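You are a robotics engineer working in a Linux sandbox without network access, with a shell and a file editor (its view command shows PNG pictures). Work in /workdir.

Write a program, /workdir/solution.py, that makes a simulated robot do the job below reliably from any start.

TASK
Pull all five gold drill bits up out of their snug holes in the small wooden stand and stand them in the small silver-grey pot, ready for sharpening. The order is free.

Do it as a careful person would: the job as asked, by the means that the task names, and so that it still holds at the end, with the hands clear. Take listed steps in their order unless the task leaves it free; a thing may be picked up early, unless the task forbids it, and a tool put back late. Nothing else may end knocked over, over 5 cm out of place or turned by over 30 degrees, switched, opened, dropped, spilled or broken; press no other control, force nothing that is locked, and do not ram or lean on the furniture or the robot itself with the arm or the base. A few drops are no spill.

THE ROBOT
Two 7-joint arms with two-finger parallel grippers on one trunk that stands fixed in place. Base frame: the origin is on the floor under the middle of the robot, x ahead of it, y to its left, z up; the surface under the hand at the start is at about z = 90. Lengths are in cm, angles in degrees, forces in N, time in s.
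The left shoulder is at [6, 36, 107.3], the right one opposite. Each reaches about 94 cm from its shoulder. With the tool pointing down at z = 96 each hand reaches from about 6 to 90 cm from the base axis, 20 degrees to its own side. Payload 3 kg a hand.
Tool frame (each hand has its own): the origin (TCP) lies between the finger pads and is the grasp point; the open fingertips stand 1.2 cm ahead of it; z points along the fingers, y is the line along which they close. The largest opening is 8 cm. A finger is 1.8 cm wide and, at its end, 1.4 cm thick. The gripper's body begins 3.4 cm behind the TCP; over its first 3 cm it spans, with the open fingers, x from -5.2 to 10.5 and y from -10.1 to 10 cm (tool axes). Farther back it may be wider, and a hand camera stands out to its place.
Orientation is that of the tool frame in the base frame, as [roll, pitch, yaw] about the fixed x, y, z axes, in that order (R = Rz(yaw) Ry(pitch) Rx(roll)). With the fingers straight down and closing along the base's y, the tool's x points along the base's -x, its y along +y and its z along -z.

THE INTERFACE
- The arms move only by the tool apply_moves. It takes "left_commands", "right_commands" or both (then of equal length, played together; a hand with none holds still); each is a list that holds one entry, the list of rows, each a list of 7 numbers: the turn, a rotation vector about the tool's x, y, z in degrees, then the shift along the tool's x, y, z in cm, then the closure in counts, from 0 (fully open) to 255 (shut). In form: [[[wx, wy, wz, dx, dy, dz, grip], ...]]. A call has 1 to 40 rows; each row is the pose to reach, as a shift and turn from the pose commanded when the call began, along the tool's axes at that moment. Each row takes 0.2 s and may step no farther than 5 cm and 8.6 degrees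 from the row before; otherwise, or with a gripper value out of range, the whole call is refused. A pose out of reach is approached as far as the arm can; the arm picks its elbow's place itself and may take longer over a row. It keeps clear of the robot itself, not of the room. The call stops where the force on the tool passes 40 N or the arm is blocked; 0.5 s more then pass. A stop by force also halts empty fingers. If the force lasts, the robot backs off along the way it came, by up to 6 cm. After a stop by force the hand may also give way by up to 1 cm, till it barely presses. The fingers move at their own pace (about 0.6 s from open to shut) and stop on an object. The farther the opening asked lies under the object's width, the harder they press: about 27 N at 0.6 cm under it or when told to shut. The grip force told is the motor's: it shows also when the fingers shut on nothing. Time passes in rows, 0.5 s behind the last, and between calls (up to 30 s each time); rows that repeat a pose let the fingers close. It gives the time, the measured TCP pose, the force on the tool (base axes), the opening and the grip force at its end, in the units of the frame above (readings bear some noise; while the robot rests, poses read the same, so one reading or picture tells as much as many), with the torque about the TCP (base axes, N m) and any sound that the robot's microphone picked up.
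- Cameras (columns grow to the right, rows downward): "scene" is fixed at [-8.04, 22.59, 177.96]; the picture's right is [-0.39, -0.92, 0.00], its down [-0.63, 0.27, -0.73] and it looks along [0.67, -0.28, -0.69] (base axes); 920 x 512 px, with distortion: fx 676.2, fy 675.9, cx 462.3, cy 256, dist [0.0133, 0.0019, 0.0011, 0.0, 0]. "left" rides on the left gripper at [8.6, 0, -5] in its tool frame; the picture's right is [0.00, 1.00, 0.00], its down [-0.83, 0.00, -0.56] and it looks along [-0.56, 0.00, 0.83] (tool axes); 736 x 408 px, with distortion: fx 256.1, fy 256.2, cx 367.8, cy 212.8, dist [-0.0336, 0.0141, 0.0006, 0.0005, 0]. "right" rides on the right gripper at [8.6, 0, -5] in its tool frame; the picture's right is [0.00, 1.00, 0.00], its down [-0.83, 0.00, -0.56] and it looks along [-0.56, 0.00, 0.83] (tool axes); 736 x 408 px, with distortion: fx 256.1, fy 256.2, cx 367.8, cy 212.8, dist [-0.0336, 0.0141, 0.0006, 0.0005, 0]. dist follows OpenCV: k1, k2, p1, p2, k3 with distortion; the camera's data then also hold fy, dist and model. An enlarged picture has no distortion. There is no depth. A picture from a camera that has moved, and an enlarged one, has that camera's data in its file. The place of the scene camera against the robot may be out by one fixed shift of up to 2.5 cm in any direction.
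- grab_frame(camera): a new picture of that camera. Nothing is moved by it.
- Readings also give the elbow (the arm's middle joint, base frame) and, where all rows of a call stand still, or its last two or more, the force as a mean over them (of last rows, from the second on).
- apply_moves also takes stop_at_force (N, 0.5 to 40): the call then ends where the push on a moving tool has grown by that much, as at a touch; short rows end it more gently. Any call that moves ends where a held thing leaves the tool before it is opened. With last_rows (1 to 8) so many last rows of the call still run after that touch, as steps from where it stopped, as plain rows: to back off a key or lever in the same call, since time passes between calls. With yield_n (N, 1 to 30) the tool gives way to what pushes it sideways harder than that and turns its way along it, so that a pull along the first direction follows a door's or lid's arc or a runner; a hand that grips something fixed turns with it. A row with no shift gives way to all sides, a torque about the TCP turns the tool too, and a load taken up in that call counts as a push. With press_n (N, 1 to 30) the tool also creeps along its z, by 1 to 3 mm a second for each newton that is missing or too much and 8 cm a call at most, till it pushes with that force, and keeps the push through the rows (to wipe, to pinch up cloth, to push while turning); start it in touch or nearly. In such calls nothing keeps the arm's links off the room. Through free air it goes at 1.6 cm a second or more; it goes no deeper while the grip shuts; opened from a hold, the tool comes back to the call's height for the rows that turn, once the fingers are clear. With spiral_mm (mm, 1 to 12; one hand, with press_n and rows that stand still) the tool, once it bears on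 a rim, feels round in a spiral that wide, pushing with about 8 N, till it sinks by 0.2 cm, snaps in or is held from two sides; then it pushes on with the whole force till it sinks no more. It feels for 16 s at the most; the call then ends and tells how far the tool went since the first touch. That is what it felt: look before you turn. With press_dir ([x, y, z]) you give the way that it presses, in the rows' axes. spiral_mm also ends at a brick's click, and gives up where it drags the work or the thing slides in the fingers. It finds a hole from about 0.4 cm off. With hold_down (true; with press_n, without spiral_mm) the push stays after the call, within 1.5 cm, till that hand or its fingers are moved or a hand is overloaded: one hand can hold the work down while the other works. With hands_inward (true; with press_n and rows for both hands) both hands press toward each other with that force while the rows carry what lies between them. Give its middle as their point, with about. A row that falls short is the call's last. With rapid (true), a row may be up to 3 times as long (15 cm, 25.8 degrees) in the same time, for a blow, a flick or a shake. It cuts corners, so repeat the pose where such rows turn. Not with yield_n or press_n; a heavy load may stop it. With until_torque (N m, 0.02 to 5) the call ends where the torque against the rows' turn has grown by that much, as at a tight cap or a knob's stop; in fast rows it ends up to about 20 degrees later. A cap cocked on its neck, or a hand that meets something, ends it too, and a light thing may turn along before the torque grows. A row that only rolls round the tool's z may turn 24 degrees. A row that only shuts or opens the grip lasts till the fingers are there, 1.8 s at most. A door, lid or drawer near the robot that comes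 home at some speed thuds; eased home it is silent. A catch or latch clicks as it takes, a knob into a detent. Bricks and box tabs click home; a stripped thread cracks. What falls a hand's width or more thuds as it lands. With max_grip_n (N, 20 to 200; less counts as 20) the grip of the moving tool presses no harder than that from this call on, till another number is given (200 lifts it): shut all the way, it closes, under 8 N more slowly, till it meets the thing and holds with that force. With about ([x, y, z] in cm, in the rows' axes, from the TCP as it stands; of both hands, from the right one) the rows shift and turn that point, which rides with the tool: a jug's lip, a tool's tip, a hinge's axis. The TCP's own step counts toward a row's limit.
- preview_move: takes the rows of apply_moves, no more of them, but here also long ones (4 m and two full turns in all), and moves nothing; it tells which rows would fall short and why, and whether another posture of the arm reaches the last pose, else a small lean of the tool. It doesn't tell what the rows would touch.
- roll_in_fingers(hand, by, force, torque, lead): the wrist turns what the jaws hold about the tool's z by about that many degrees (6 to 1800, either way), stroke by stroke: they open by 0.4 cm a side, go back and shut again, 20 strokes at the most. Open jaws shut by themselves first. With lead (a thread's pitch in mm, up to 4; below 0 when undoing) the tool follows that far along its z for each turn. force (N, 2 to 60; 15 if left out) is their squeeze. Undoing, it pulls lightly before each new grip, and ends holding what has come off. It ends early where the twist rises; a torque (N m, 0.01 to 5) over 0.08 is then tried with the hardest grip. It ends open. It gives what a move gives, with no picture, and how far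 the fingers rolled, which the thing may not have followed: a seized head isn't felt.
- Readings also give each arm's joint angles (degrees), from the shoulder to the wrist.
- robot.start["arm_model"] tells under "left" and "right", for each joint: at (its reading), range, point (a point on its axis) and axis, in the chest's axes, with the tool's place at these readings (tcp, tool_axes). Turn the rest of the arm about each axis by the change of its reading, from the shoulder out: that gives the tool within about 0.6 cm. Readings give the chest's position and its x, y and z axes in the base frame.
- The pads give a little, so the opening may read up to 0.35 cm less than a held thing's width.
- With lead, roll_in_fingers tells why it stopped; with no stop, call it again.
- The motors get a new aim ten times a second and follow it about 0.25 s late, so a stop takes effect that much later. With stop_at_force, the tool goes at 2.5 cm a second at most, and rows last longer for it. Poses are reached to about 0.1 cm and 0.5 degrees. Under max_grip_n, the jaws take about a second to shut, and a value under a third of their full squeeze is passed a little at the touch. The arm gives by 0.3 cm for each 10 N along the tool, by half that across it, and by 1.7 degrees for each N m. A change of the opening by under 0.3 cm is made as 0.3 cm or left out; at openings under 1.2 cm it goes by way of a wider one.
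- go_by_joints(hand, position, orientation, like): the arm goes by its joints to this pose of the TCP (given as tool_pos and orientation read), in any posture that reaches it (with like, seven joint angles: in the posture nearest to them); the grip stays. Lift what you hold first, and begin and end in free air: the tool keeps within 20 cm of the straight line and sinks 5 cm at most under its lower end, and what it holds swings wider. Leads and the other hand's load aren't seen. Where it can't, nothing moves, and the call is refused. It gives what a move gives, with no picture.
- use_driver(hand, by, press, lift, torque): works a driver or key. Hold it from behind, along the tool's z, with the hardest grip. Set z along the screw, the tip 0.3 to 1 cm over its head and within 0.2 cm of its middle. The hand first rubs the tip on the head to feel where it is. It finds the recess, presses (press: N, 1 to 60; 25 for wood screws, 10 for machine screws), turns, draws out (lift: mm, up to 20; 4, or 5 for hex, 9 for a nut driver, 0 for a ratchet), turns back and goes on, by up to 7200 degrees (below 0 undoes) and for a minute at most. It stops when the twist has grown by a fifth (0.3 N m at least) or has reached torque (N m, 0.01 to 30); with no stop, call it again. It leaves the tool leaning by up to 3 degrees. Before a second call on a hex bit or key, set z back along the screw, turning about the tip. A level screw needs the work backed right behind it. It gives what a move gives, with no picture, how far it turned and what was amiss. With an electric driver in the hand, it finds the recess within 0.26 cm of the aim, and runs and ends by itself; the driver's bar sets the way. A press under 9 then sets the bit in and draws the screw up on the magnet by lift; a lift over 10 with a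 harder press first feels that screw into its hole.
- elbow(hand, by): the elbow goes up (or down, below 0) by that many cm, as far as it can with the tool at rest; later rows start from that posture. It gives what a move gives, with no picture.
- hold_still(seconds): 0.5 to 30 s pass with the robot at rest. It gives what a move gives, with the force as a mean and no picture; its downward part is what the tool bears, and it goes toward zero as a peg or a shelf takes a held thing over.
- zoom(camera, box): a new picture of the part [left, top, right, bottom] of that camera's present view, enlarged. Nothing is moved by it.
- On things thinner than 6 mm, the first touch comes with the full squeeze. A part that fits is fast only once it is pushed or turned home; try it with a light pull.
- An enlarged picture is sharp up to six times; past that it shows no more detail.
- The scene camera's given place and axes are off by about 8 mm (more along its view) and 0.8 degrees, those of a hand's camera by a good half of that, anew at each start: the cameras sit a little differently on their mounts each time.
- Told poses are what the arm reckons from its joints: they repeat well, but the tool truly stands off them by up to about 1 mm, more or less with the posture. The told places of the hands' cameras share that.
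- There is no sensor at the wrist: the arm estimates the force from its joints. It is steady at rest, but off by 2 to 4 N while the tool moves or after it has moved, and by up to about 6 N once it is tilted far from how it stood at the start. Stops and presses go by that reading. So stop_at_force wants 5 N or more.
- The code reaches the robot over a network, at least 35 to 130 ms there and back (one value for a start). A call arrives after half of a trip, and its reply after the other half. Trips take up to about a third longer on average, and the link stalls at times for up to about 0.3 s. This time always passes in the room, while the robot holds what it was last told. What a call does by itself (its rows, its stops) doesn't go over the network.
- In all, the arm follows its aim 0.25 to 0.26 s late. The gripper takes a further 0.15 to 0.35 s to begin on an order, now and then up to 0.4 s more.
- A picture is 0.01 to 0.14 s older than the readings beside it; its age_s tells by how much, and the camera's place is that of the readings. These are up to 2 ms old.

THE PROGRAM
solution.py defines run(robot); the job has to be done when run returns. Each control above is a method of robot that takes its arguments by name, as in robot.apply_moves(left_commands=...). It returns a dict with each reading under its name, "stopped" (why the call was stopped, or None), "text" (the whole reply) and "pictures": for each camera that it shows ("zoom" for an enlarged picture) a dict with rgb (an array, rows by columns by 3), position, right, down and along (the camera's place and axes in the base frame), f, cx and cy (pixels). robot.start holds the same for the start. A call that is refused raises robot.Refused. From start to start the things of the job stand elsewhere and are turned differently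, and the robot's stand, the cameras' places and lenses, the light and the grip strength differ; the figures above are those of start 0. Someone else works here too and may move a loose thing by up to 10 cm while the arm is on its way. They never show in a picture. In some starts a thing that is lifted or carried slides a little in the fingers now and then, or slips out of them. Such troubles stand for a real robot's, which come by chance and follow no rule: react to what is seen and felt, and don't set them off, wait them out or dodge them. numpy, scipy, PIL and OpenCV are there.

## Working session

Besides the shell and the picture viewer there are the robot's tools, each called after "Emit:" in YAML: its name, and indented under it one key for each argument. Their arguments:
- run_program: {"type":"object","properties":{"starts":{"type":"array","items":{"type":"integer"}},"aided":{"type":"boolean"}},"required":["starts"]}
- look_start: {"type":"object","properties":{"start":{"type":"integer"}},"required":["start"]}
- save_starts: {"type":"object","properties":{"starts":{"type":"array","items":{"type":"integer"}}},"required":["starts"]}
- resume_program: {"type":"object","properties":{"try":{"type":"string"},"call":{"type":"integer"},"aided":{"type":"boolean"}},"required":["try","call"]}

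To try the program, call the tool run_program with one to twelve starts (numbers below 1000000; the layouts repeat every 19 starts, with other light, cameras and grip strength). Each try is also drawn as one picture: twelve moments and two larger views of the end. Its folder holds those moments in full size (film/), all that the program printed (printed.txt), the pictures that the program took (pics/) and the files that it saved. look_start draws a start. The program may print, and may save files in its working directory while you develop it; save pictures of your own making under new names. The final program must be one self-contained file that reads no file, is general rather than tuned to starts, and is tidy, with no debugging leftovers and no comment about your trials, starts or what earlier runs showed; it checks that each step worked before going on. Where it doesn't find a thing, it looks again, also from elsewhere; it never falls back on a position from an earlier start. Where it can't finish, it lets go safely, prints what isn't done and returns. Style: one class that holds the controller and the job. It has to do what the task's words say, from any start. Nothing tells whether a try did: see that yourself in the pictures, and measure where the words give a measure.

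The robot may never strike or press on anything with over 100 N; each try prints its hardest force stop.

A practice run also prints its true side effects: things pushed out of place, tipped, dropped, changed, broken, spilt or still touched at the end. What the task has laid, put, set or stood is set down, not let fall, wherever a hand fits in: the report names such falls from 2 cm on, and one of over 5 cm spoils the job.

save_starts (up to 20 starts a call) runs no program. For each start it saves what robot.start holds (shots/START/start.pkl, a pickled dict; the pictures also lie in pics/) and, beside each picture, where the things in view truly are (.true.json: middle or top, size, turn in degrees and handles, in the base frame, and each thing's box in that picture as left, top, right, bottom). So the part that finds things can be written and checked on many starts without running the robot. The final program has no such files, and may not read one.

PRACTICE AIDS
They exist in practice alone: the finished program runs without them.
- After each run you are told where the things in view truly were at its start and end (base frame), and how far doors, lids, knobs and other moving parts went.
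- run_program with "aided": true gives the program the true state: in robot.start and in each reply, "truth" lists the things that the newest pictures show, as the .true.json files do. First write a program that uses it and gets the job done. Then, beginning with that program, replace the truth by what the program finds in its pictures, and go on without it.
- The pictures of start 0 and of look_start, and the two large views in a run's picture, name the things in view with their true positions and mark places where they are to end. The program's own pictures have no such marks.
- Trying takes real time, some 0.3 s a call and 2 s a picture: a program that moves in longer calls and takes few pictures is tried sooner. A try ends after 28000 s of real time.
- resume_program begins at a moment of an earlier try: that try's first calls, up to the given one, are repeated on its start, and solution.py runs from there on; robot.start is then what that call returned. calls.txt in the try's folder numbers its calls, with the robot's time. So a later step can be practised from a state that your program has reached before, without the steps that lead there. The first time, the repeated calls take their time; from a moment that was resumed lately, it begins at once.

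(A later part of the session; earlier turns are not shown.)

View /tmp/a.png

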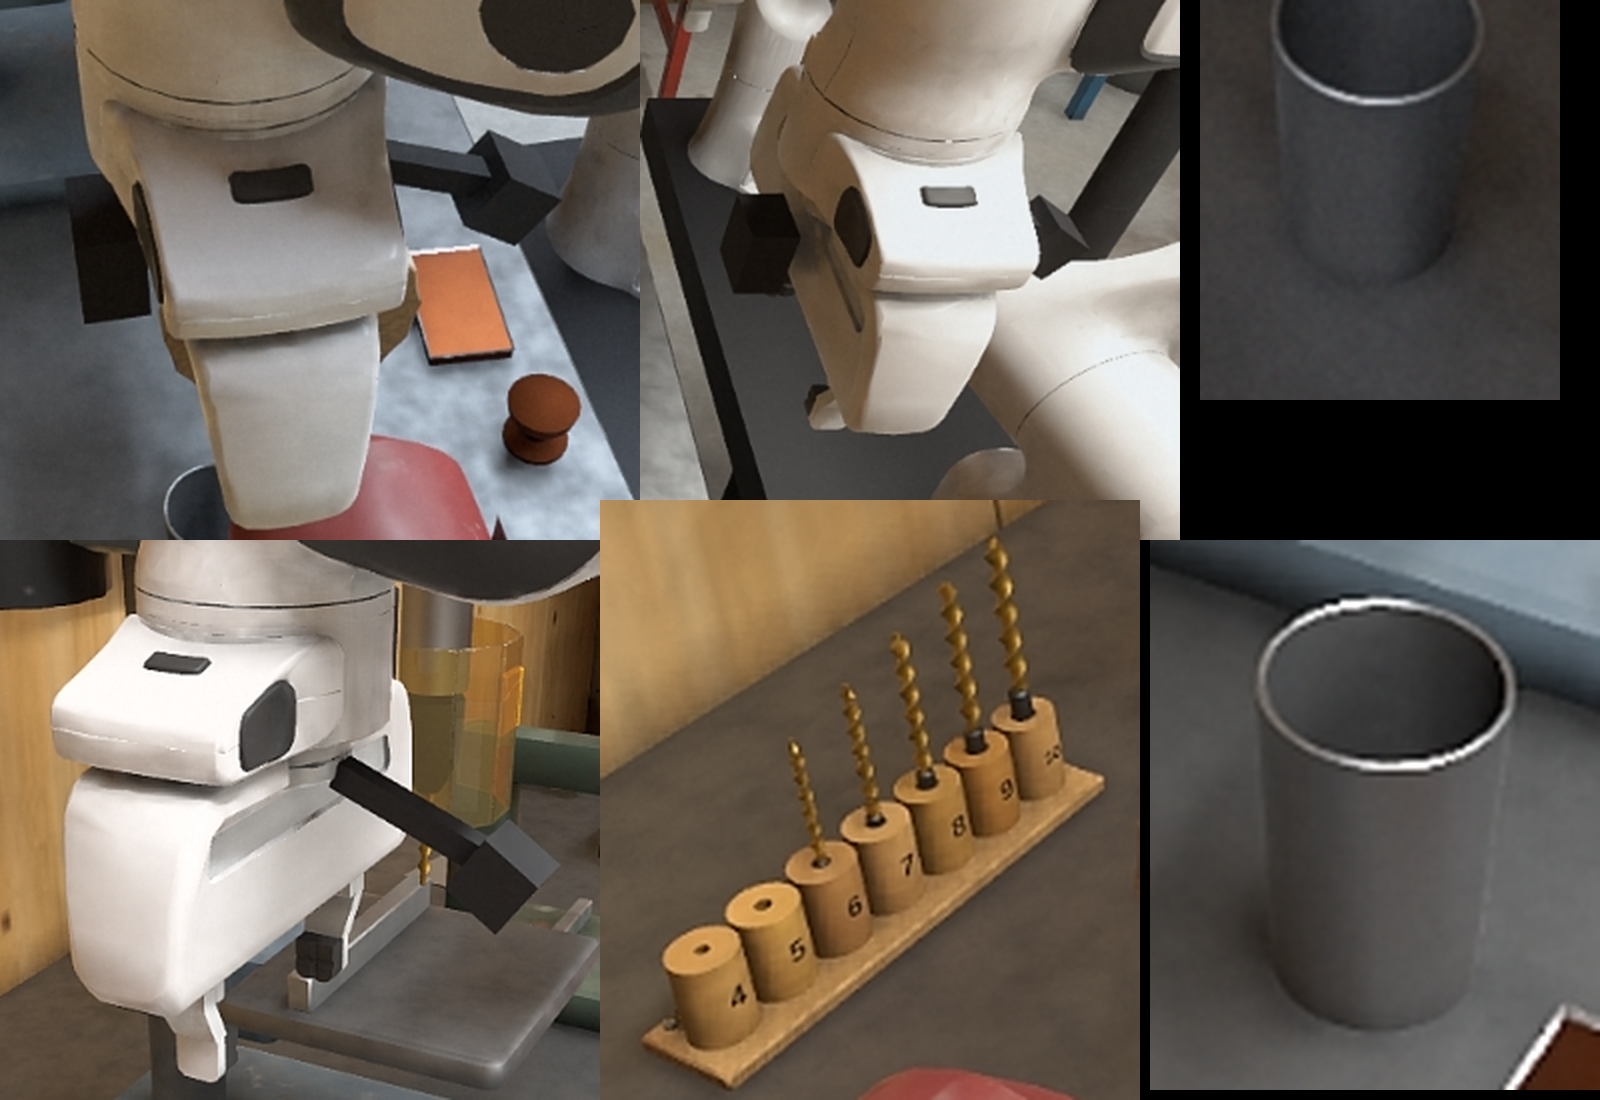

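```bash
cd /workdir; cat > lib.py <<'E'
import numpy as np, pickle, json, cv2
from scipy.spatial.transform import Rotation as Ro
np.set_printoptions(precision=2,suppress=True,linewidth=200)
def load(i):
    s=pickle.load(open(f'/workdir/shots/{i}/start.pkl','rb'))
    th={}
    for c in ('scene','left','right'):
        for t in json.load(open(f'/workdir/shots/{i}/pics/000_{c}.true.json'))['things']:
            th[(t['name'],tuple(t['centre']))]=t
    s['truth']=list(th.values())
    return s
def bench(truth):
    bits=sorted([t for t in truth if t['name']=='drill bit'],key=lambda t:t['size'][0])
    o=np.mean([b['centre'][:2] for b in bits],0); a=np.radians(bits[0]['yaw']+90)
    T=np.eye(4); T[:3,:3]=Ro.from_euler('z',a).as_matrix(); T[:2,3]=o
    return T
def tf(T,P): return np.asarray(P,float)@T[:3,:3].T+T[:3,3]
def project(c,P):
    d=np.asarray(P,float)-c['position']; z=d@np.array(c['along']); x=d@np.array(c['right'])/z; y=d@np.array(c['down'])/z
    k=c.get('dist'); 
    if k is not None and len(k):
        r2=x*x+y*y; g=1+k[0]*r2+k[1]*r2*r2+k[4]*r2**3
        x,y=x*g+2*k[2]*x*y+k[3]*(r2+2*x*x),y*g+k[2]*(r2+2*y*y)+2*k[3]*x*y
    return np.stack([c['cx']+c['f']*x,c['cy']+c.get('fy',c['f'])*y],-1),z
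def ray(c,uv):
    K=np.array([[c['f'],0,c['cx']],[0,c.get('fy',c['f']),c['cy']],[0,0,1]])
    k=c.get('dist'); k=np.zeros(5) if k is None else np.array(k,float)
    n=cv2.undistortPoints(np.array(uv,float).reshape(-1,1,2),K,k).reshape(-1,2)
    d=n[:,:1]*np.array(c['right'])+n[:,1:]*np.array(c['down'])+np.array(c['along'])
    return d/np.linalg.norm(d,axis=1,keepdims=True)
E
cat > solution.py <<'E'
import numpy as np, time, os, pickle, sys
from scipy.spatial.transform import Rotation as Ro
def run(robot):
    print(os.getcwd(), os.path.exists('/workdir/lib.py'), [a for a in dir(robot) if not a.startswith('_')])
    s=robot.start
    st={'p':np.array(s['left_tool_pos']),'R':Ro.from_euler('xyz',s['left_orientation'],degrees=True).as_matrix()}
    log=[]
    def go(p,R,grip=0):
        d=st['R'].T@(np.array(p)-st['p']); w=Ro.from_matrix(st['R'].T@R).as_rotvec(degrees=True)
        n=int(max(np.linalg.norm(d)/3,np.linalg.norm(w)/6))+1
        rows=[[*(w*k/n),*(d*k/n),grip] for k in range(1,n+1)]
        t=time.time()
        r=robot.apply_moves(left_commands=[[list(map(float,x)) for x in rows]])
        st['p']=np.array(p,float); st['R']=R
        print('goal',p,'rows',n,'real',round(time.time()-t,2),list(r.get('pictures',{}).keys()))
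        print(r['text'] if len(log)<2 else (r['time'],r['left_tool_pos'],r['left_force'],r['left_joint angles'],r['left_elbow'],r['stopped']))
        return r
    def pic(c):
        t=time.time(); r=robot.grab_frame(camera=c); log.append({k:v for k,v in r.items()}); print('pic',round(time.time()-t,2),r.keys() if len(log)==1 else '', r.get('time'))
    D=np.diag([-1.,1,-1])
    def RR(yaw=0,pitch=0): return Ro.from_euler('yz',[-pitch,yaw],degrees=True).as_matrix()@D
    go([60,28,122],RR()); pic('left'); pic('scene')
    go([72,24,112],RR()); pic('left'); pic('scene')
    go([75,24,106],RR()); pic('left')
    r=robot.zoom(camera='left',box=[250,120,490,330]); log.append(r); print(r['text'], {k:(v if k!='rgb' else v.shape) for k,v in r['pictures']['zoom'].items()})
    go([72,24,112],RR(0,0),255); pic('left')
    go([68,24,112],RR(0,30),0); pic('left');
    go([62,24,120],RR(0,60),0); pic('left');
    go([55,28,122],RR(0,30),0); pic('left');
    go([55,28,122],RR(-45,40),0); pic('left');
    go([50,24,122],RR(-80,40),0); pic('left');
    go([50,24,122],RR(0,0),0); pic('left');
    go([48,20,118],RR(60,20),0); pic('left'); pic('scene')
    r=robot.preview_move(left_commands=[[[0,0,0,100,0,0,0]]]); print(r)
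    r=robot.hold_still(seconds=0.5); print(r['text'])
    pickle.dump(log,open('log.pkl','wb'))
E
```

```text
(no output)
```

Emit:
run_program:
  starts: [0]
  aided: true

```text
start 0: the program ran to its end; ended at 25 s after 28 calls; force stops 0; side effects: none; picture: runs/003_start0/film.png
truly, at the start (base frame, cm): drill bit middle [75.0, 18.0, 97.5], turned -90.0 degrees; brush pot middle [60.5, 29.8, 94.3], turned 162.0 degrees; drill bit middle [75.0, 21.0, 97.1], turned -90.0 degrees; drill bit middle [75.0, 24.0, 96.7], turned -90.0 degrees; drill bit middle [75.0, 27.0, 96.3], turned -90.0 degrees; drill bit middle [75.0, 30.0, 95.9], turned -90.0 degrees; tapper crank middle [43.0, -52.5, 120.0], turned to 0.0 degrees (shut 0.0, open 360.0); sisal buffing wheel middle [45.0, 34.0, 106.0], turned to 0.0 degrees (shut 0.0, open 360.0); tapper spindle middle [43.0, -48.0, 115.1], slid to 0.0 (shut 0.0, open 1.2); tapper slider middle [42.0, -48.0, 115.6], slid to 0.04 (shut 0.0, open 4.1); aluminum strip middle [67.8, -70.6, 90.1], turned -10.0 degrees; second strip end middle [66.5, -78.0, 90.1], turned to 0.0 degrees (shut 0.0, open 130.0); spray can middle [83.0, -37.0, 100.0], turned -90.0 degrees; buffing machine switch middle [36.4, 55.0, 95.2], turned to -0.0 degrees (shut 0.0, open 50.0); aluminum strip middle [39.5, -73.0, 90.1], turned -90.0 degrees; drill press speed dial middle [50.0, 2.5, 143.0], turned to 0.0 degrees (shut 0.0, open 120.0)
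truly, at the end (base frame, cm): drill bit middle [75.0, 18.0, 97.5], turned -90.0 degrees; brush pot middle [60.5, 29.8, 94.3], turned 162.0 degrees; drill bit middle [75.0, 21.0, 97.1], turned -90.0 degrees; drill bit middle [75.0, 24.0, 96.7], turned -90.0 degrees; drill bit middle [75.0, 27.0, 96.3], turned -90.0 degrees; drill bit middle [75.0, 30.0, 95.9], turned -90.0 degrees; sisal buffing wheel middle [45.0, 34.0, 106.0], turned to 0.0 degrees (shut 0.0, open 360.0); tapper crank middle [43.0, -52.5, 120.0], turned to 0.0 degrees (shut 0.0, open 360.0); drill press chuck middle [45.0, -5.0, 125.9], turned to 0.0 degrees (shut 0.0, open 360.0); tapper spindle middle [43.0, -48.0, 115.1], slid to 0.0 (shut 0.0, open 1.2); chuck guard middle [42.4, -4.9, 127.3], turned to 0.0 degrees (shut 0.0, open 100.0); tapper slider middle [42.0, -48.0, 115.6], slid to 0.04 (shut 0.0, open 4.1); aluminum strip middle [67.8, -70.6, 90.1], turned -10.0 degrees; drill press speed dial middle [50.0, 2.5, 143.0], turned to 0.0 degrees (shut 0.0, open 120.0); drill press quill middle [45.0, -5.0, 136.0], slid to -0.0 (shut -0.1, open 6.2); second strip end middle [66.5, -78.0, 90.1], turned to 0.0 degrees (shut 0.0, open 130.0)
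truly, parts that move: tapper crank turns from 0 (shut) to 360 (open) degrees: 0 at the start, 0 to 0 on the way, 0 at the end; sisal buffing wheel turns from 0 (shut) to 360 (open) degrees: 0 at the start, 0 to 0 on the way, 0 at the end; tapper spindle slides from 0 (shut) to 12 (open) mm: 0 at the start, 0 to 0 on the way, 0 at the end; tapper slider slides from 0 (shut) to 41 (open) mm: 0.4 at the start, 0.4 to 0.4 on the way, 0.4 at the end; second strip end turns from 0 (shut) to 130 (open) degrees: 0 at the start, 0 to 0 on the way, 0 at the end; buffing machine switch turns from 0 (shut) to 50 (open) degrees: -0 at the start, -0 to -0 on the way, -0 at the end; drill press speed dial turns from 0 (shut) to 120 (open) degrees: 0 at the start, 0 to 0 on the way, 0 at the end; drill press chuck turns from 0 (shut) to 360 (open) degrees: 0 at the start, 0 to 0 on the way, 0 at the end
 buffing wheel', 'centre': [45.0, 34.0, 106.0], 'moves': 'turns', 'axis': [0.0, -1.0, 0.0], 'pivot': [45.0, 34.0, 106.0], 'now': 0.0, 'shut_open': [0.0, 360.0]}, {'name': 'tapper crank', 'centre': [43.0, -52.5, 120.0], 'handles': [[43.0, -57.0, 128.4]], 'moves': 'turns', 'axis': [0.0, 0.0, -1.0], 'pivot': [43.0, -48.0, 120.0], 'now': 0.0, 'shut_open': [0.0, 360.0]}, {'name': 'drill press chuck', 'centre': [45.0, -5.0, 125.9], 'moves': 'turns', 'axis': [0.0, 0.0, -1.0], 'pivot': [45.0, -5.0, 130.0], 'now': 0.0, 'shut_open': [0.0, 360.0]}, {'name': 'tapper spindle', 'centre': [43.0, -48.0, 115.1], 'moves': 'slides', 'axis': [0.0, 0.0, -1.0], 'now': 0.0, 'shut_open': [0.0, 1.2]}, {'name': 'chuck guard', 'centre': [42.4, -4.9, 127.3], 'handles': [[42.3, -12.2, 127.0]], 'moves': 'turns', 'axis': [0.0, 0.0, -1.0], 'pivot': [45.5, 1.0, 130.0], 'now': 0.0, 'shut_open': [0.0, 100.0]}, {'name':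 'tapper slider', 'centre': [42.0, -48.0, 115.6], 'handles': [[36.8, -48.0, 120.5]], 'moves': 'slides', 'axis': [0.0, 0.0, -1.0], 'now': 0.04, 'shut_open': [0.0, 4.1]}, {'name': 'aluminum strip', 'centre': [67.8, -70.6, 90.1], 'size': [7.0, 9.0, 0.3], 'yaw': -10.0, 'tilt': 0, 'foot_top_z': [90.0, 90.3]}, {'name': 'drill press speed dial', 'centre': [50.0, 2.5, 143.0], 'handles': [[50.0, 2.7, 143.0]], 'moves': 'turns', 'axis': [0.0, -1.0, 0.0], 'pivot': [50.0, 1.2, 143.0], 'now': 0.0, 'shut_open': [0.0, 120.0]}, {'name': 'drill press quill', 'centre': [45.0, -5.0, 136.0], 'moves': 'slides', 'axis': [0.0, 0.0, -1.0], 'now': -0.0, 'shut_open': [-0.1, 6.2]}, {'name': 'second strip end', 'centre': [66.5, -78.0, 90.1], 'moves': 'turns', 'axis': [-0.98, 0.17, 0.0], 'pivot': [67.0, -75.0, 90.3], 'now': 0.0, 'shut_open': [0.0, 130.0]}], 'pictures': {}}
time: 24.8
left_tool_pos: [48.04, 19.98, 117.99]
left_orientation: [-179.9, 20.0, -120.0]
left_force: [-1.8, -0.8, -0.7]
left_mean force: [-1.87, -0.84, -0.74]
left_moment: [0.26, -0.05, -0.14]
left_width: 8.0
left_grasp_force: 0.1
left_joint angles: [27.4, -21.0, 1.2, 126.2, -20.2, 75.1, 93.9]
left_elbow: [2.69, 37.5, 139.8]
right_tool_pos: [65.65, -62.56, 117.6]
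right_orientation: [180.0, 0.0, 180.0]
right_force: [0.0, 0.5, 0.2]
right_mean force: [-0.03, 0.49, 0.13]
right_moment: [0.07, -0.07, 0.07]
right_width: 8.0
right_grasp_force: 0.0
right_joint angles: [-26.4, 17.5, 3.0, 79.7, -0.9, 82.8, -23.5]
right_elbow: [21.7, -43.3, 134.99]
chest position: [0.01, -0.0, 107.29]
chest axes: [[1.0, 0.0, 0.0], [0.0, 1.0, 0.0], [0.0, 0.0, 1.0]]
```

```bash
cd /workdir; ls runs/003_start0 runs/003_start0/*/; cut -c1-400 runs/003_start0/printed.txt | head -90; cat runs/003_start0/calls.txt | head -8
```

```text
runs/003_start0:
calls.txt
film
film.png
log.pkl
pics
printed.txt
solution.py

runs/003_start0/film/:
00_0s.png
01_2s.png
02_2s.png
03_4s.png
04_11s.png
05_11s.png
06_17s.png
07_17s.png
08_23s.png
09_24s.png
10_24s.png
11_25s.png

runs/003_start0/pics/:
000_left.json
000_left.png
000_right.json
000_right.png
000_scene.json
000_scene.png
002_left.json
002_left.png
003_scene.json
003_scene.png
005_left.json
005_left.png
006_scene.json
006_scene.png
008_left.json
008_left.png
009_zoom.json
009_zoom.png
011_left.json
011_left.png
013_left.json
013_left.png
016_left.json
016_left.png
018_left.json
018_left.png
020_left.json
020_left.png
023_left.json
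023_left.png
025_left.json
025_left.png
028_left.json
028_left.png
029_scene.json
029_scene.png
/workdir/runs/003_start0 True ['Refused', 'start']
goal [60, 28, 122] rows 8 real 2.6 []
time: 2.2
left_tool_pos: [60.03, 28.0, 122.05]
left_orientation: [179.9, 0.0, -180.0]
left_force: [-1.1, -0.3, -1.2]
left_moment: [0.03, -0.1, 0.03]
left_width: 8.0
left_grasp_force: 0.0
left_joint angles: [2.7, -2.7, 5.6, 99.8, 0.2, 83.0, 8.3]
left_elbow: [12.57, 34.91, 139.28]
right_tool_pos: [65.63, -62.54, 117.63]
right_orientation: [180.0, 0.0, 180.0]
right_force: [0.2, -0.5, 0.2]
right_moment: [0.22, 0.02, -0.03]
right_width: 8.0
right_grasp_force: 0.0
right_joint angles: [-26.4, 17.5, 3.0, 79.7, -0.9, 82.8, -23.5]
right_elbow: [21.7, -43.3, 134.99]
left joints allow a turn about the tool's z of: [210.0, -110.0]
chest position: [-0.01, 0.01, 107.29]
chest axes: [[1.0, 0.0, 0.0002], [0.0, 1.0, -0.0001], [-0.0002, 0.0001, 1.0]]
pic 0.65 dict_keys(['stopped', 'text', 'taken', 'truth', 'pictures']) None
pic 0.83  None
goal [72, 24, 112] rows 6 real 1.96 []
(4.2, [71.99, 23.95, 112.04], [-0.7, -0.5, 0.0], [5.1, 21.2, 6.5, 82.6, -2.4, 76.4, 11.7], [24.89, 33.42, 133.81], None)
pic 0.6  None
pic 0.82  None
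goal [75, 24, 106] rows 3 real 1.49 []
(5.6, [75.04, 23.9, 106.09], [0.4, 0.5, 1.1], [5.3, 28.5, 6.1, 80.2, -3.1, 71.4, 11.6], [28.11, 33.1, 131.18], None)
pic 0.68  None
1.93 times; it has an f, cx and cy of its own {'position': array([ 66.39,  23.99, 111.04]), 'right': array([-1.e-04,  1.e+00,  6.e-04]), 'down': array([ 8.284e-01, -2.000e-04,  5.602e-01]), 'along': array([ 5.602e-01,  6.000e-04, -8.284e-01]), 'f': 494.2, 'cx': 363.8, 'cy': 180.9, 'age_s': 0.02, 'rgb': (410, 736, 3)}
goal [72, 24, 112] rows 3 real 1.65 []
(7.0, [72.01, 23.98, 111.97], [-0.1, 0.3, -0.8], [5.2, 20.9, 6.4, 83.1, -2.4, 75.9, 11.7], [24.8, 33.39, 133.89], None)
pic 0.66  None
goal [68, 24, 112] rows 5 real 2.25 []
(8.7, [67.98, 23.94, 112.01], [2.0, 0.0, -0.9], [5.8, 0.2, 5.6, 121.4, -11.5, 29.5, 20.1], [14.2, 34.27, 138.9], None)
pic 0.77  None
goal [62, 24, 120] rows 5 real 2.28 []
(10.6, [61.99, 23.9, 120.07], [0.0, -1.1, -1.1], [-19.2, -17.3, 22.9, 136.7, -58.9, -1.0, 66.0], [5.0, 32.29, 139.7], None)
pic 0.96  None
goal [55, 28, 122] rows 5 real 2.14 []
(12.4, [54.93, 27.99, 121.94], [0.1, 0.3, -1.9], [20.8, -28.0, -9.0, 134.6, -14.5, 44.4, 19.3], [-0.69, 39.92, 138.99], None)
pic 0.67  None
goal [55, 28, 122] rows 8 real 2.72 []
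(14.7, [55.02, 28.0, 121.96], [0.0, -0.5, -1.2], [46.7, -35.6, -37.0, 137.2, 3.0, 38.8, -38.2], [0.69, 48.89, 136.79], None)
pic 0.88  None
goal [50, 24, 122] rows 6 real 2.29 []
(16.6, [49.94, 23.96, 121.99], [-0.8, -0.1, -2.7], [62.4, -42.9, -47.0, 132.7, 5.1, 58.4, -63.3], [3.31, 54.2, 134.31], None)
pic 1.13  None
goal [50, 24, 122] rows 15 real 4.33 []
(20.3, [50.01, 23.95, 121.99], [-1.2, -1.3, -1.2], [36.2, -19.8, -17.4, 116.7, -6.1, 82.4, 20.5], [4.8, 39.9, 139.72], None)
pic 0.62  None
goal [48, 20, 118] rows 11 real 3.61 []
(23.3, [48.04, 19.98, 118.0], [-1.1, -1.3, -1.6], [27.4, -21.0, 1.3, 126.2, -20.2, 75.1, 94.0], [2.69, 37.5, 139.8], None)
pic 0.97  None
pic 0.82  None
{'stopped': None, 'text': 'left hand would fall short: row 1 (row 1: the arm would meet the other arm; short by 52.0 cm and 0.0 degrees; no clear posture reaches the last pose from here)', 'left hand would fall short': 'row 1 (row 1: the arm would meet the other arm; short by 52.0 cm and 0.0 degrees; no clear posture reaches the last pose from here)', 'truth': [{'name': 'drill bit', 'centre': [75.
time: 24.8
left_tool_pos: [48.04, 19.98, 117.99]
left_orientation: [-179.9, 20.0, -120.0]
left_force: [-1.8, -0.8, -0.7]
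left_mean force: [-1.87, -0.84, -0.74]
left_moment: [0.26, -0.05, -0.14]
left_width: 8.0
left_grasp_force: 0.1
left_joint angles: [27.4, -21.0, 1.2, 126.2, -20.2, 75.1, 93.9]
left_elbow: [2.69, 37.5, 139.8]
right_tool_pos: [65.65, -62.56, 117.6]
right_orientation: [180.0, 0.0, 180.0]
right_force: [0.0, 0.5, 0.2]
right_mean force: [-0.03, 0.49, 0.13]
right_moment: [0.07, -0.07, 0.07]
right_width: 8.0
right_grasp_force: 0.0
right_joint angles: [-26.4, 17.5, 3.0, 79.7, -0.9, 82.8, -23.5]
right_elbow: [21.7, -43.3, 134.99]
chest position: [0.01, -0.0, 107.29]
chest axes: [[1.0, 0.0, 0.0], [0.0, 1.0, 0.0], [0.0, 0.0, 1.0]]
1 2.2 s apply_moves
2 2.3 s grab_frame
3 2.4 s grab_frame
4 4.2 s apply_moves
5 4.3 s grab_frame
6 4.4 s grab_frame
7 5.6 s apply_moves
8 5.7 s grab_frame
```

```bash
cd /workdir; python3 -c "
from PIL import Image
fs=['002_left','005_left','008_left','009_zoom','011_left','013_left','016_left','023_left']
M=Image.new('RGB',(736*2,410*4))
for k,f in enumerate(fs): M.paste(Image.open(f'runs/003_start0/pics/{f}.png'),((k%2)*736,(k//2)*410))
M.save('/tmp/a.png')"
```

```text
(no output)
```

View /tmp/a.png

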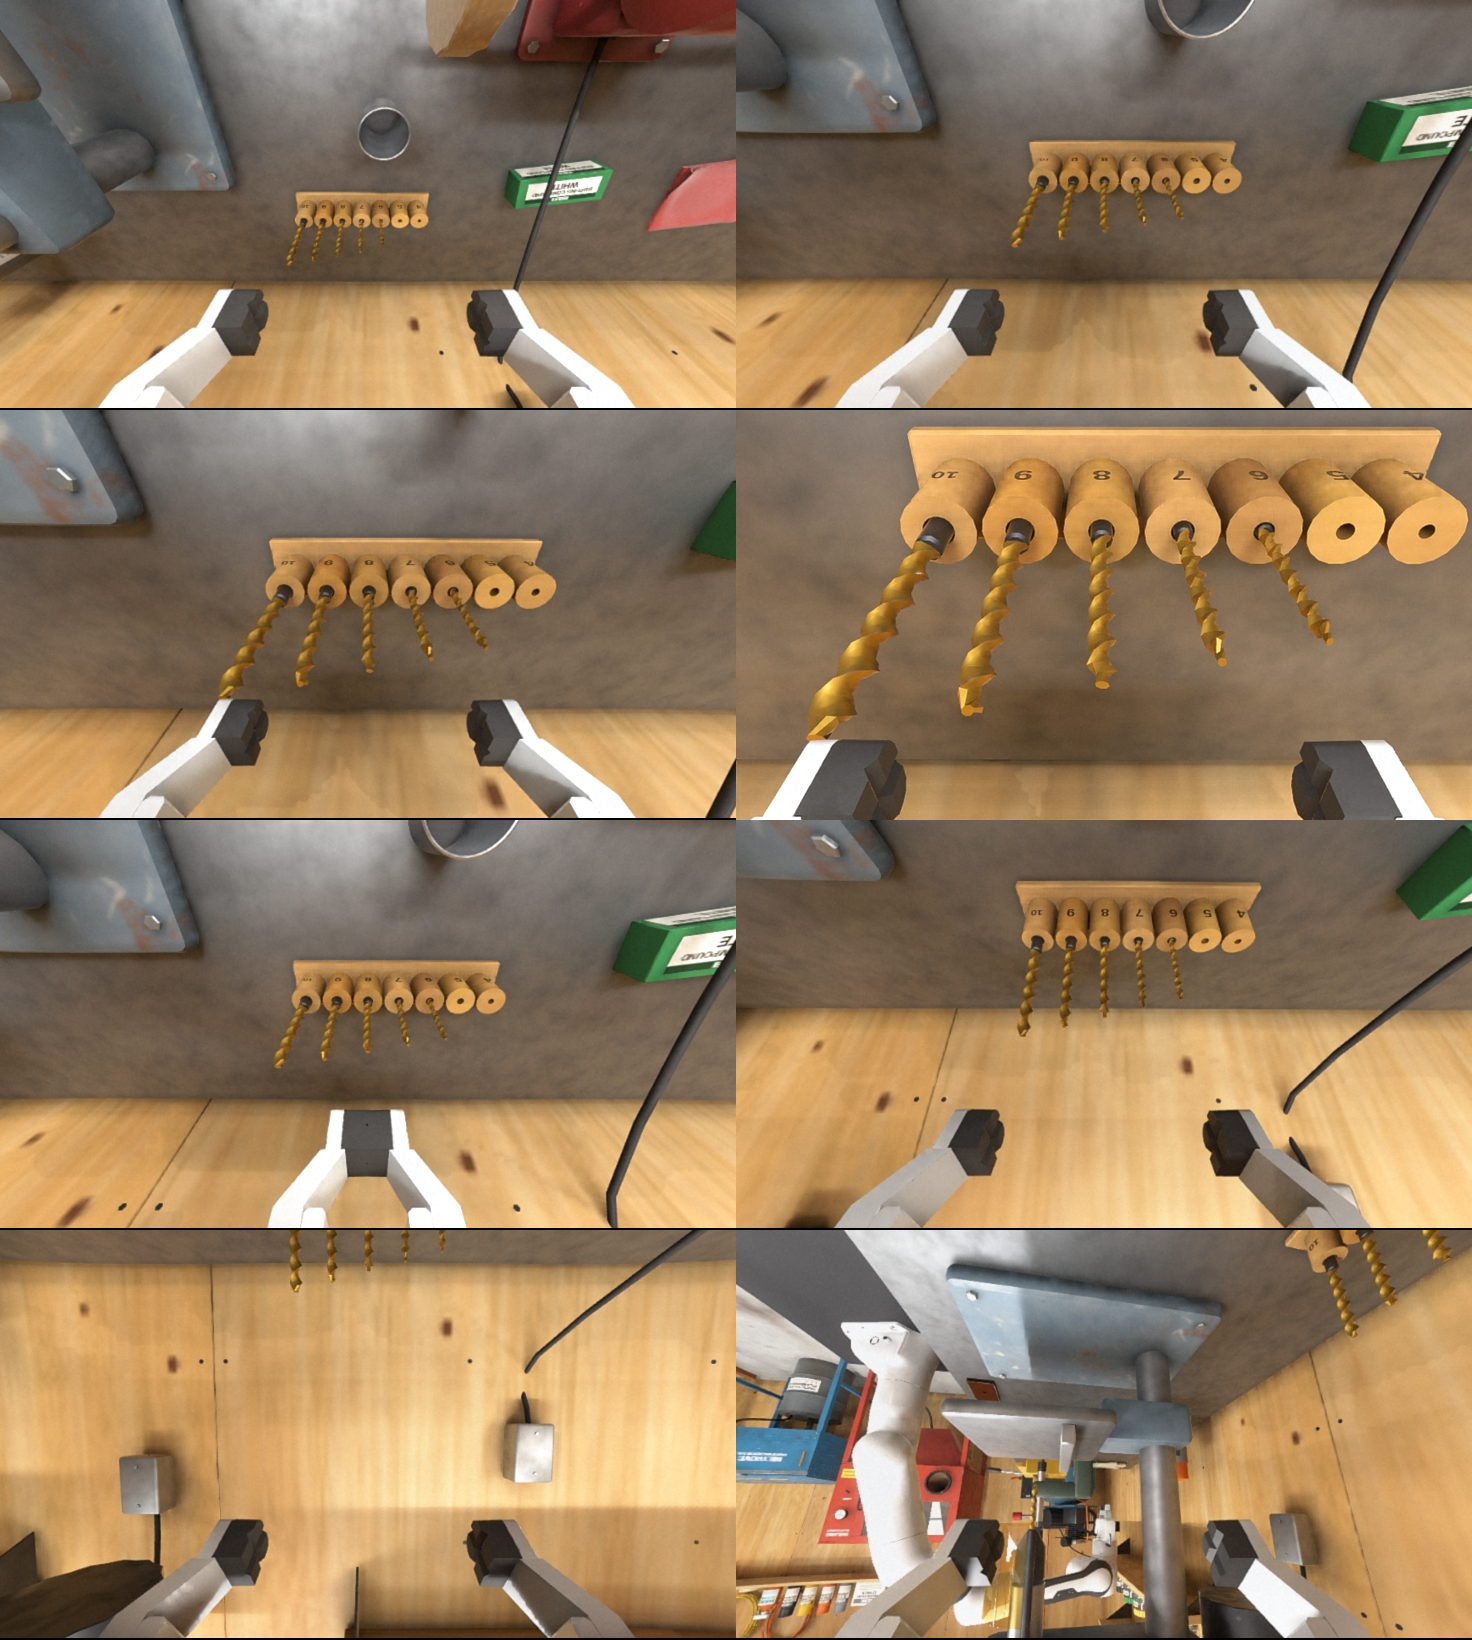

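View /workdir/runs/003_start0/film.png

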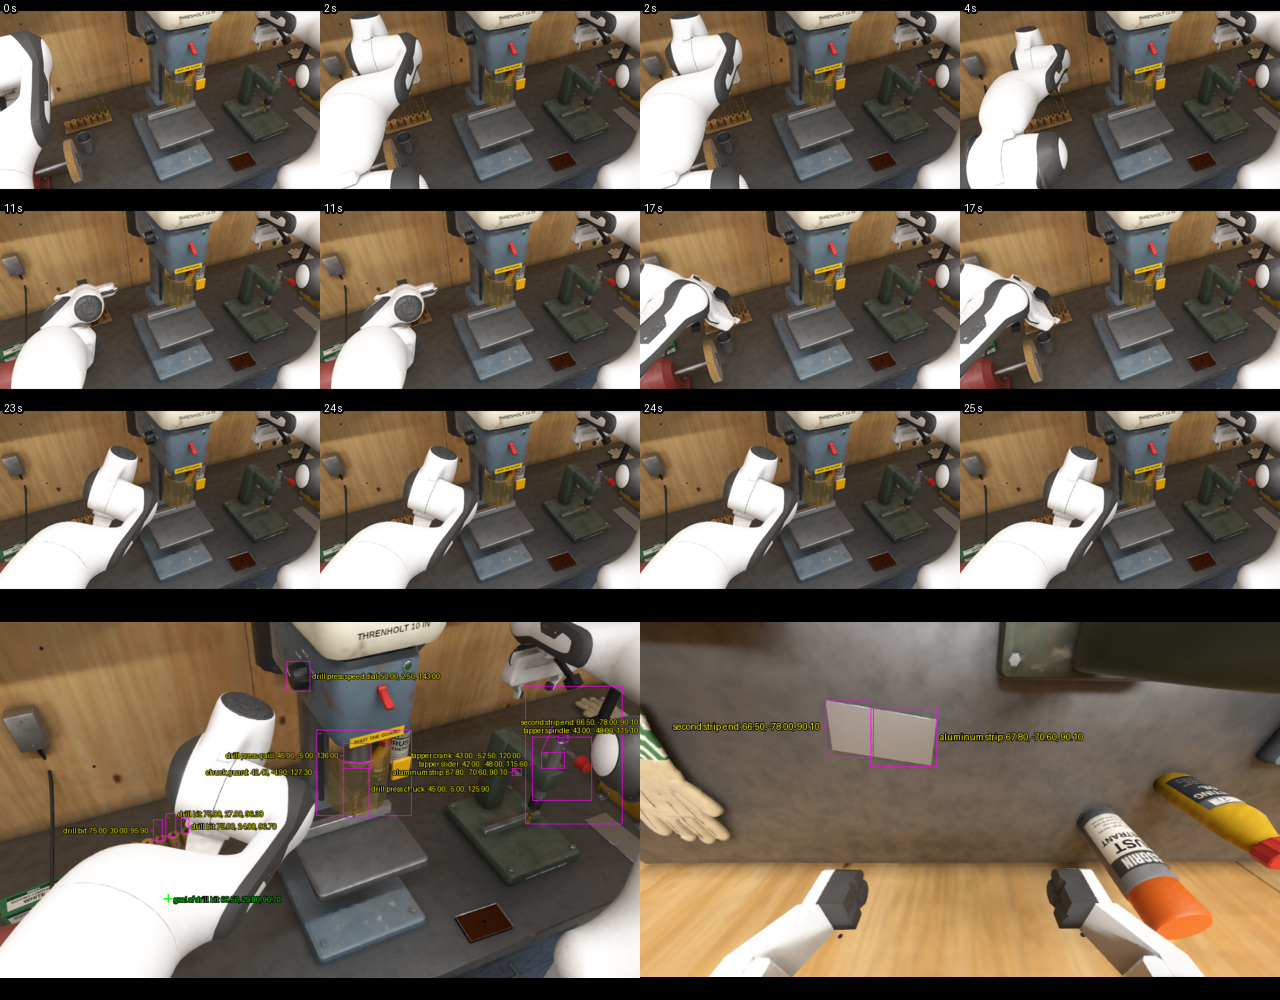

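```bash
cd /workdir; cp runs/003_start0/log.pkl survey0.pkl; cat > tri.py <<'E'
from lib import *
log=pickle.load(open('survey0.pkl','rb'))
P=[list(r['pictures'].values())[0] for r in log]
T0=bench(load(0)['truth'])
def view(k):
    if isinstance(k,int): return P[k],T0
    s=load(k[0]); return s['pictures'][k[1]],bench(s['truth'])
def onz(k,uv,z,ax=2):
    c,T=view(k); Ti=np.linalg.inv(T); o=tf(Ti,c['position']); d=ray(c,uv)@T[:3,:3]
    return o+d*((z-o[ax])/d[:,ax])[:,None]
def tri(obs):
    A=np.zeros((3,3));b=np.zeros(3);L=[]
    for k,uv in obs:
        c,T=view(k); o=tf(np.linalg.inv(T),c['position']); d=(ray(c,[uv])@T[:3,:3])[0]
        M=np.eye(3)-np.outer(d,d); A+=M;b+=M@o;L.append((M,o))
    x=np.linalg.solve(A,b); return x,np.array([np.linalg.norm(M@(x-o)) for M,o in L])
if __name__=='__main__':
    print('wall',onz(0,[(300,281),(600,281)],90),onz(2,[(300,279),(400,279)],90))
    print('front edge',onz((2,'left'),[(300,56),(600,58)],90))
    print('press base',onz((2,'left'),[(128,133),(275,132),(301,289)],93),onz(0,[(229,190)],90))
    print('plank',onz(4,[(270,129),(541,131)],90), onz(4,[(271,133),(541,134)],90.8))
    print('post top',tri([(4,(535,181)),(2,(490,181)),(0,(419,219)),(7,(502,121))]))
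    print('post top',tri([(4,(493,181)),(2,(460,181)),(0,(400,219)),(7,(468,121))]))
    print('press table corner',tri([((9,'scene'),(556,263)),((15,'scene'),(604,208)),((0,'scene'),(462,392)),((4,'scene'),(586,420))][:3]))
    print('shelf', tri([((7,'scene'),(775,47))]+[((7,'scene'),(775,47))]) if 0 else '')
    print('cable',tri([(7,(553,288)),(8,(527,138))]),tri([((4,'scene'),(524,91)),((17,'scene'),(553,77))]))
    print('cable2',onz(0,[(600,40)],94))
E
python3 tri.py
cat > overlay.py <<'E'
from tri import *
import sys
def boxl(u0,u1,v0,v1,z0,z1):
    C=np.array([[u,v,z] for u in(u0,u1) for v in(v0,v1) for z in(z0,z1)])
    return [np.linspace(C[i],C[j],12) for i in range(8) for j in range(i) if bin(i^j).count('1')==1]
def cyl(a,b,r,r2=None):
    r2=r if r2 is None else r2
    a=np.array(a,float);b=np.array(b,float);d=(b-a)/np.linalg.norm(b-a);e=np.cross(d,[1,0,0] if abs(d[0])<.9 else[0,1,0]);e/=np.linalg.norm(e);f=np.cross(d,e)
    t=np.linspace(0,2*np.pi,41)[:,None];c=e*np.cos(t)+f*np.sin(t)
    return [a+r*c,b+r2*c]+[np.linspace(a+r*c[k],b+r2*c[k],12) for k in(0,10,20,30)]
def draw(c,T,L,col=(0,255,0),s=1,im=None):
    if im is None: im=cv2.resize(c['rgb'],None,fx=s,fy=s,interpolation=cv2.INTER_CUBIC).copy()
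    for l in L:
        uv,z=project(c,tf(T,l)); d=tf(T,l)-c['position']; ok=z>0.5*np.linalg.norm(d,axis=1)
        for i in range(len(l)-1):
            if ok[i] and ok[i+1]: cv2.line(im,tuple(np.int32(((uv[i]+.5)*s-.5)*16)),tuple(np.int32(((uv[i+1]+.5)*s-.5)*16)),col,1,cv2.LINE_AA,4)
    return im
def sheet(ims,n,f='/tmp/a.png'):
    h=max(i.shape[0] for i in ims);w=max(i.shape[1] for i in ims)
    M=np.zeros((h*((len(ims)+n-1)//n),w*n,3),np.uint8)
    for k,i in enumerate(ims): M[k//n*h:k//n*h+i.shape[0],k%n*w:k%n*w+i.shape[1]]=i
    cv2.imwrite(f,M[...,::-1])
E
```

```text
wall [[ 19.07 -10.53  90.  ]
 [ 19.42  54.64  90.  ]] [[ 19.13 -10.58  90.  ]
 [ 19.1    4.96  90.  ]]
front edge [[-51.67 -11.11  90.  ]
 [-51.58  31.48  90.  ]]
press base [[-41.87 -38.52  93.  ]
 [-41.84 -15.67  93.  ]
 [ -5.63 -17.01  93.  ]] [[ -3.16 -19.09  90.  ]]
plank [[-2.64 -8.01 90.  ]
 [-2.52 14.3  90.  ]] [[-2.55 -7.69 90.8 ]
 [-2.51 13.85 90.8 ]]
post top (array([-0.31, 12.  , 94.67]), array([0.04, 0.11, 0.19, 0.08]))
post top (array([-0.24,  9.02, 94.59]), array([0.01, 0.08, 0.2 , 0.12]))
press table corner (array([-38.35, -20.27, 109.03]), array([0.64, 0.7 , 0.22]))
shelf 
cable (array([ 15.05,  22.88, 106.84]), array([0.08, 0.08])) (array([ 23.37,  27.24, 105.55]), array([0.09, 0.09]))
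cable2 [[-23.92  29.22  94.  ]]
```

```bash
cd /workdir; cat > ov1.py <<'E'
from overlay import *
L=[]
L+=boxl(-41,-3,-41,-17,90,93)           # base
L+=boxl(-39,-17,-41,-18,107,109)        # table
L+=cyl((-9,-29,93),(-9,-29,150),3)     # column
L+=boxl(-17,-4,-34,-24,102,109)        # bracket
L+=boxl(-37,-4,-35.5,-22.5,135,152)        # head
L+=boxl(-39,12,-39,-19,152,162)        # cover
L+=cyl((5,-29,133),(5,-29,152),7)     # motor
L+=cyl((-30,-29,120),(-30,-29,132),6)     # guard
L+=cyl((-30,8.8,106),(-30,11.2,106),7.5)
L+=cyl((-30,11.2,106),(-30,22,106),.8)
L+=cyl((-30,22,106),(-30,40,106),7)
L+=boxl(-39,-21,21,41,90,91)
L+=boxl(-2,19,-20,60,150,152)
ims=[]
for k in [(0,'scene'),(2,'scene'),(7,'scene'),(17,'scene'),(36,'scene'),(26,'scene')]:
    c,T=view(k); ims.append(draw(c,T,L))
sheet(ims,2)
E
python3 ov1.py
```

```text
(no output)
```

View /tmp/a.png

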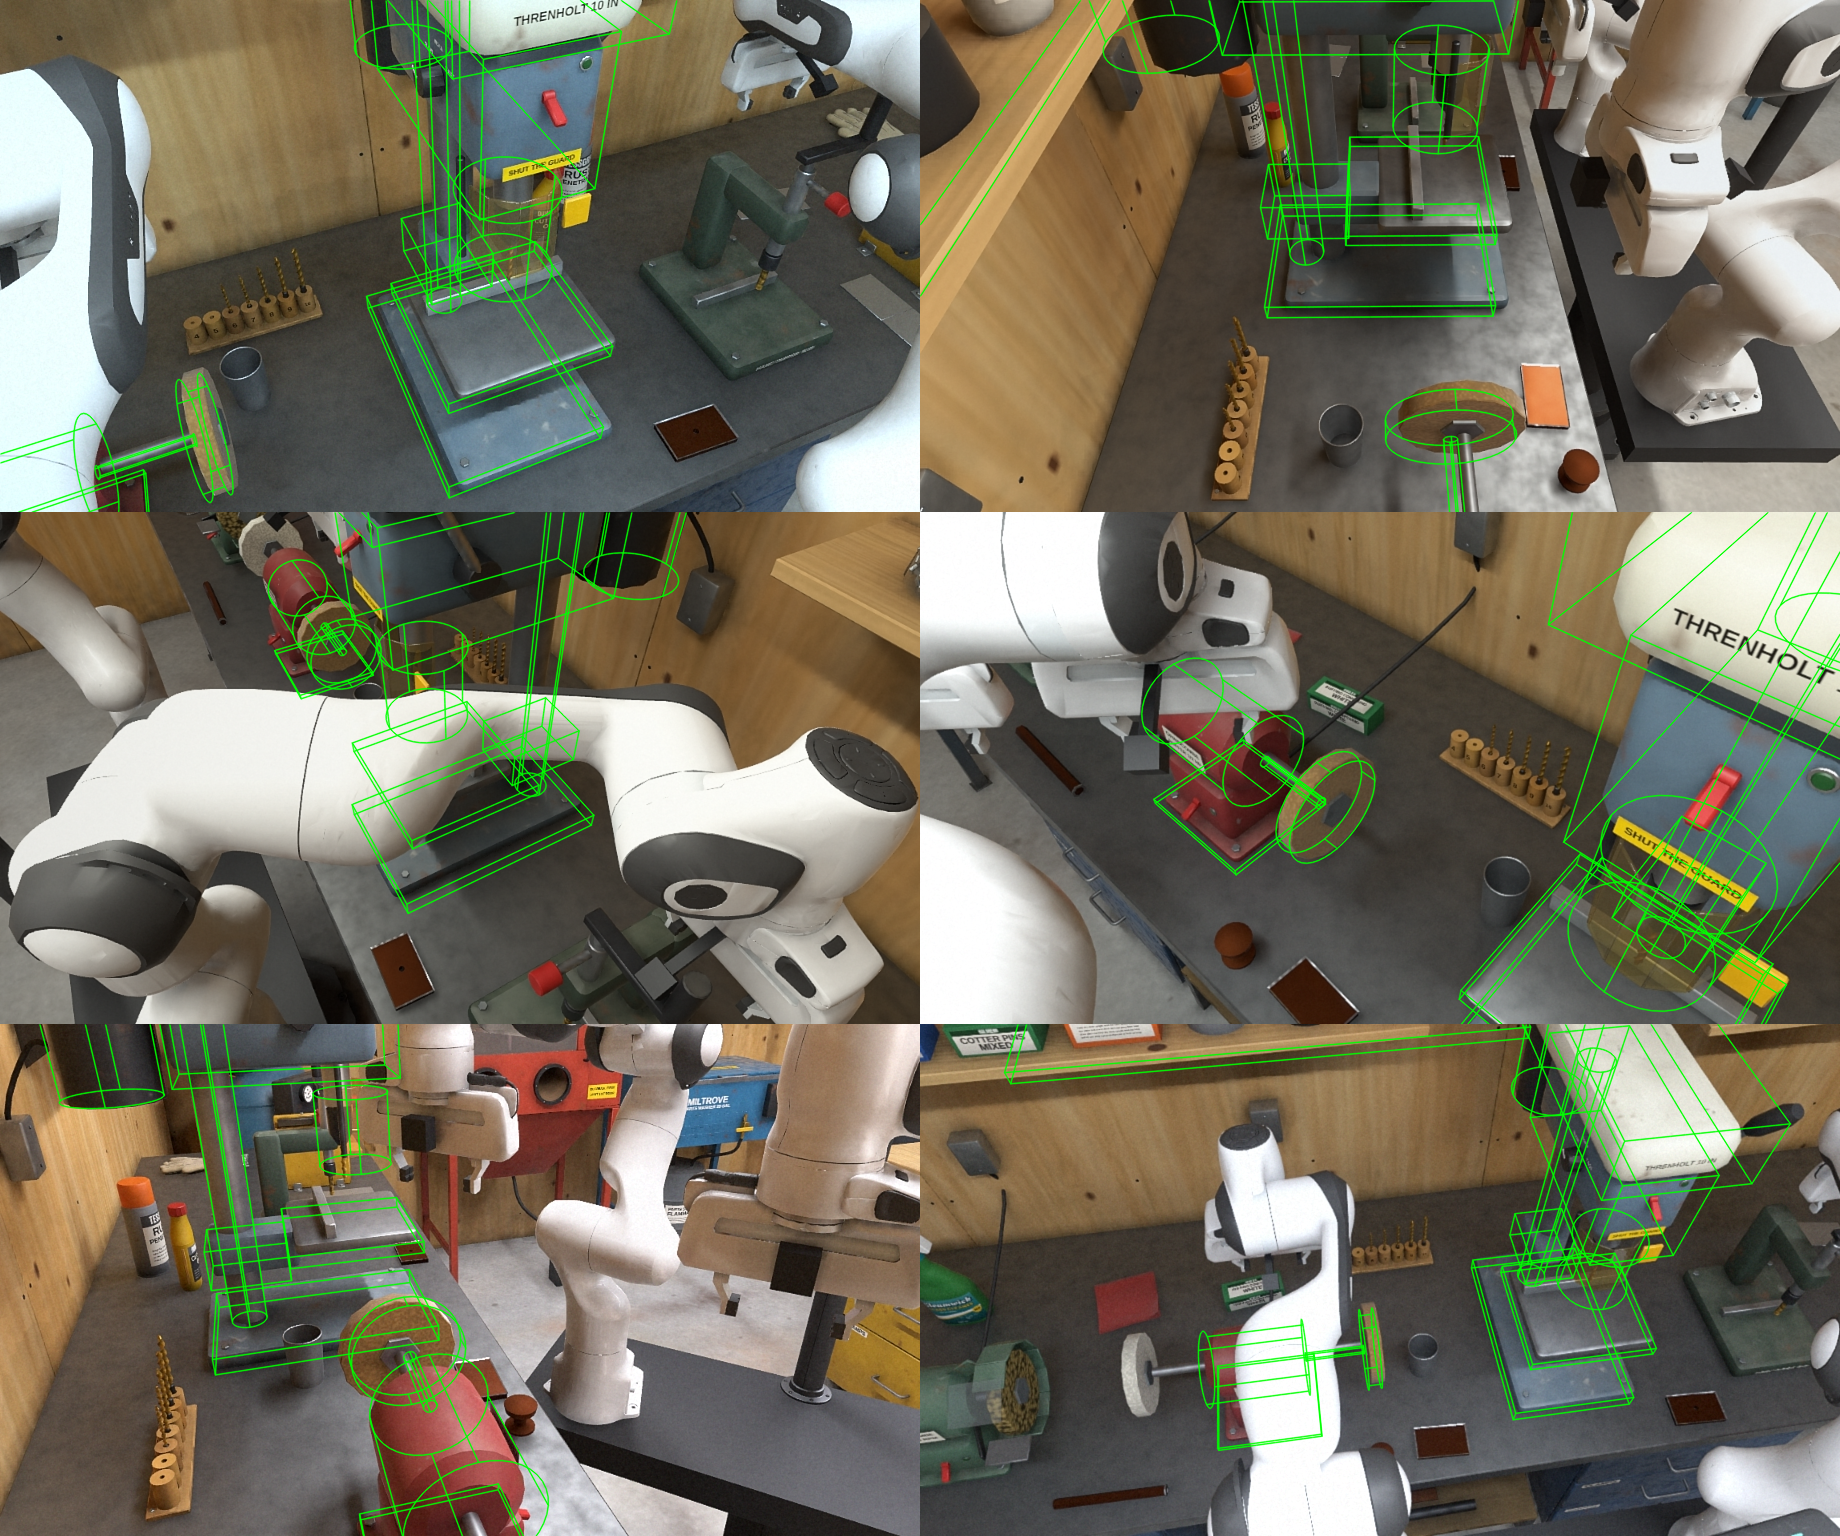

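```bash
cd /workdir; cat > solution.py <<'E'
import sys; sys.path.insert(0,'/workdir')
from lib import *
def run(robot):
    s=robot.start
    st={'p':np.array(s['left_tool_pos']),'R':Ro.from_euler('xyz',s['left_orientation'],degrees=True).as_matrix()}
    log=[]; jl=[]
    def go(p,R,grip=0):
        d=st['R'].T@(np.array(p)-st['p']); w=Ro.from_matrix(st['R'].T@R).as_rotvec(degrees=True)
        n=int(max(np.linalg.norm(d)/3,np.linalg.norm(w)/6,3))+1
        rows=[[*(w*k/n),*(d*k/n),grip] for k in range(1,n+1)]
        r=robot.apply_moves(left_commands=[[list(map(float,x)) for x in rows]])
        st['p']=np.array(p,float); st['R']=R
        print((r['time'],r['left_tool_pos'],r['left_orientation'],r['left_width'],r['left_joint angles'],r['stopped']))
        return r
    c=s['pictures']['scene']
    p=np.array([42,40,132.])
    def shot(R,grip):
        tcp=p+R[:,2]*4
        r=go(tcp,R,grip)
        uv,z=project(c,p[None]); u,v=uv[0]; h=16*c['f']/z[0]
        box=[int(max(0,u-h*1.2)),int(max(0,v-h*1.6)),int(min(919,u+h*1.2)),int(min(511,v+h*.6))]
        z=robot.zoom(camera='scene',box=box)
        log.append((r,z['pictures']['zoom']))
    d=p-c['position']; d/=np.linalg.norm(d)
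    zt=np.array([0,0,-1.]); zt-=d*(zt@d); zt/=np.linalg.norm(zt)
    y=-d; R=np.stack([np.cross(y,zt),y,zt],1)
    shot(R,0)
    shot(R@Ro.from_euler('z',80,degrees=True).as_matrix(),0) if 0 else None
    shot(R@Ro.from_euler('z',-90,degrees=True).as_matrix(),0)
    shot(R@Ro.from_euler('z',-90,degrees=True).as_matrix(),230)
    shot(R,230)
    shot(R@Ro.from_euler('z',90,degrees=True).as_matrix(),230)
    shot(R@Ro.from_euler('z',170,degrees=True).as_matrix(),230)
    pickle.dump(log,open('log.pkl','wb'))
E
```

```text
(no output)
```

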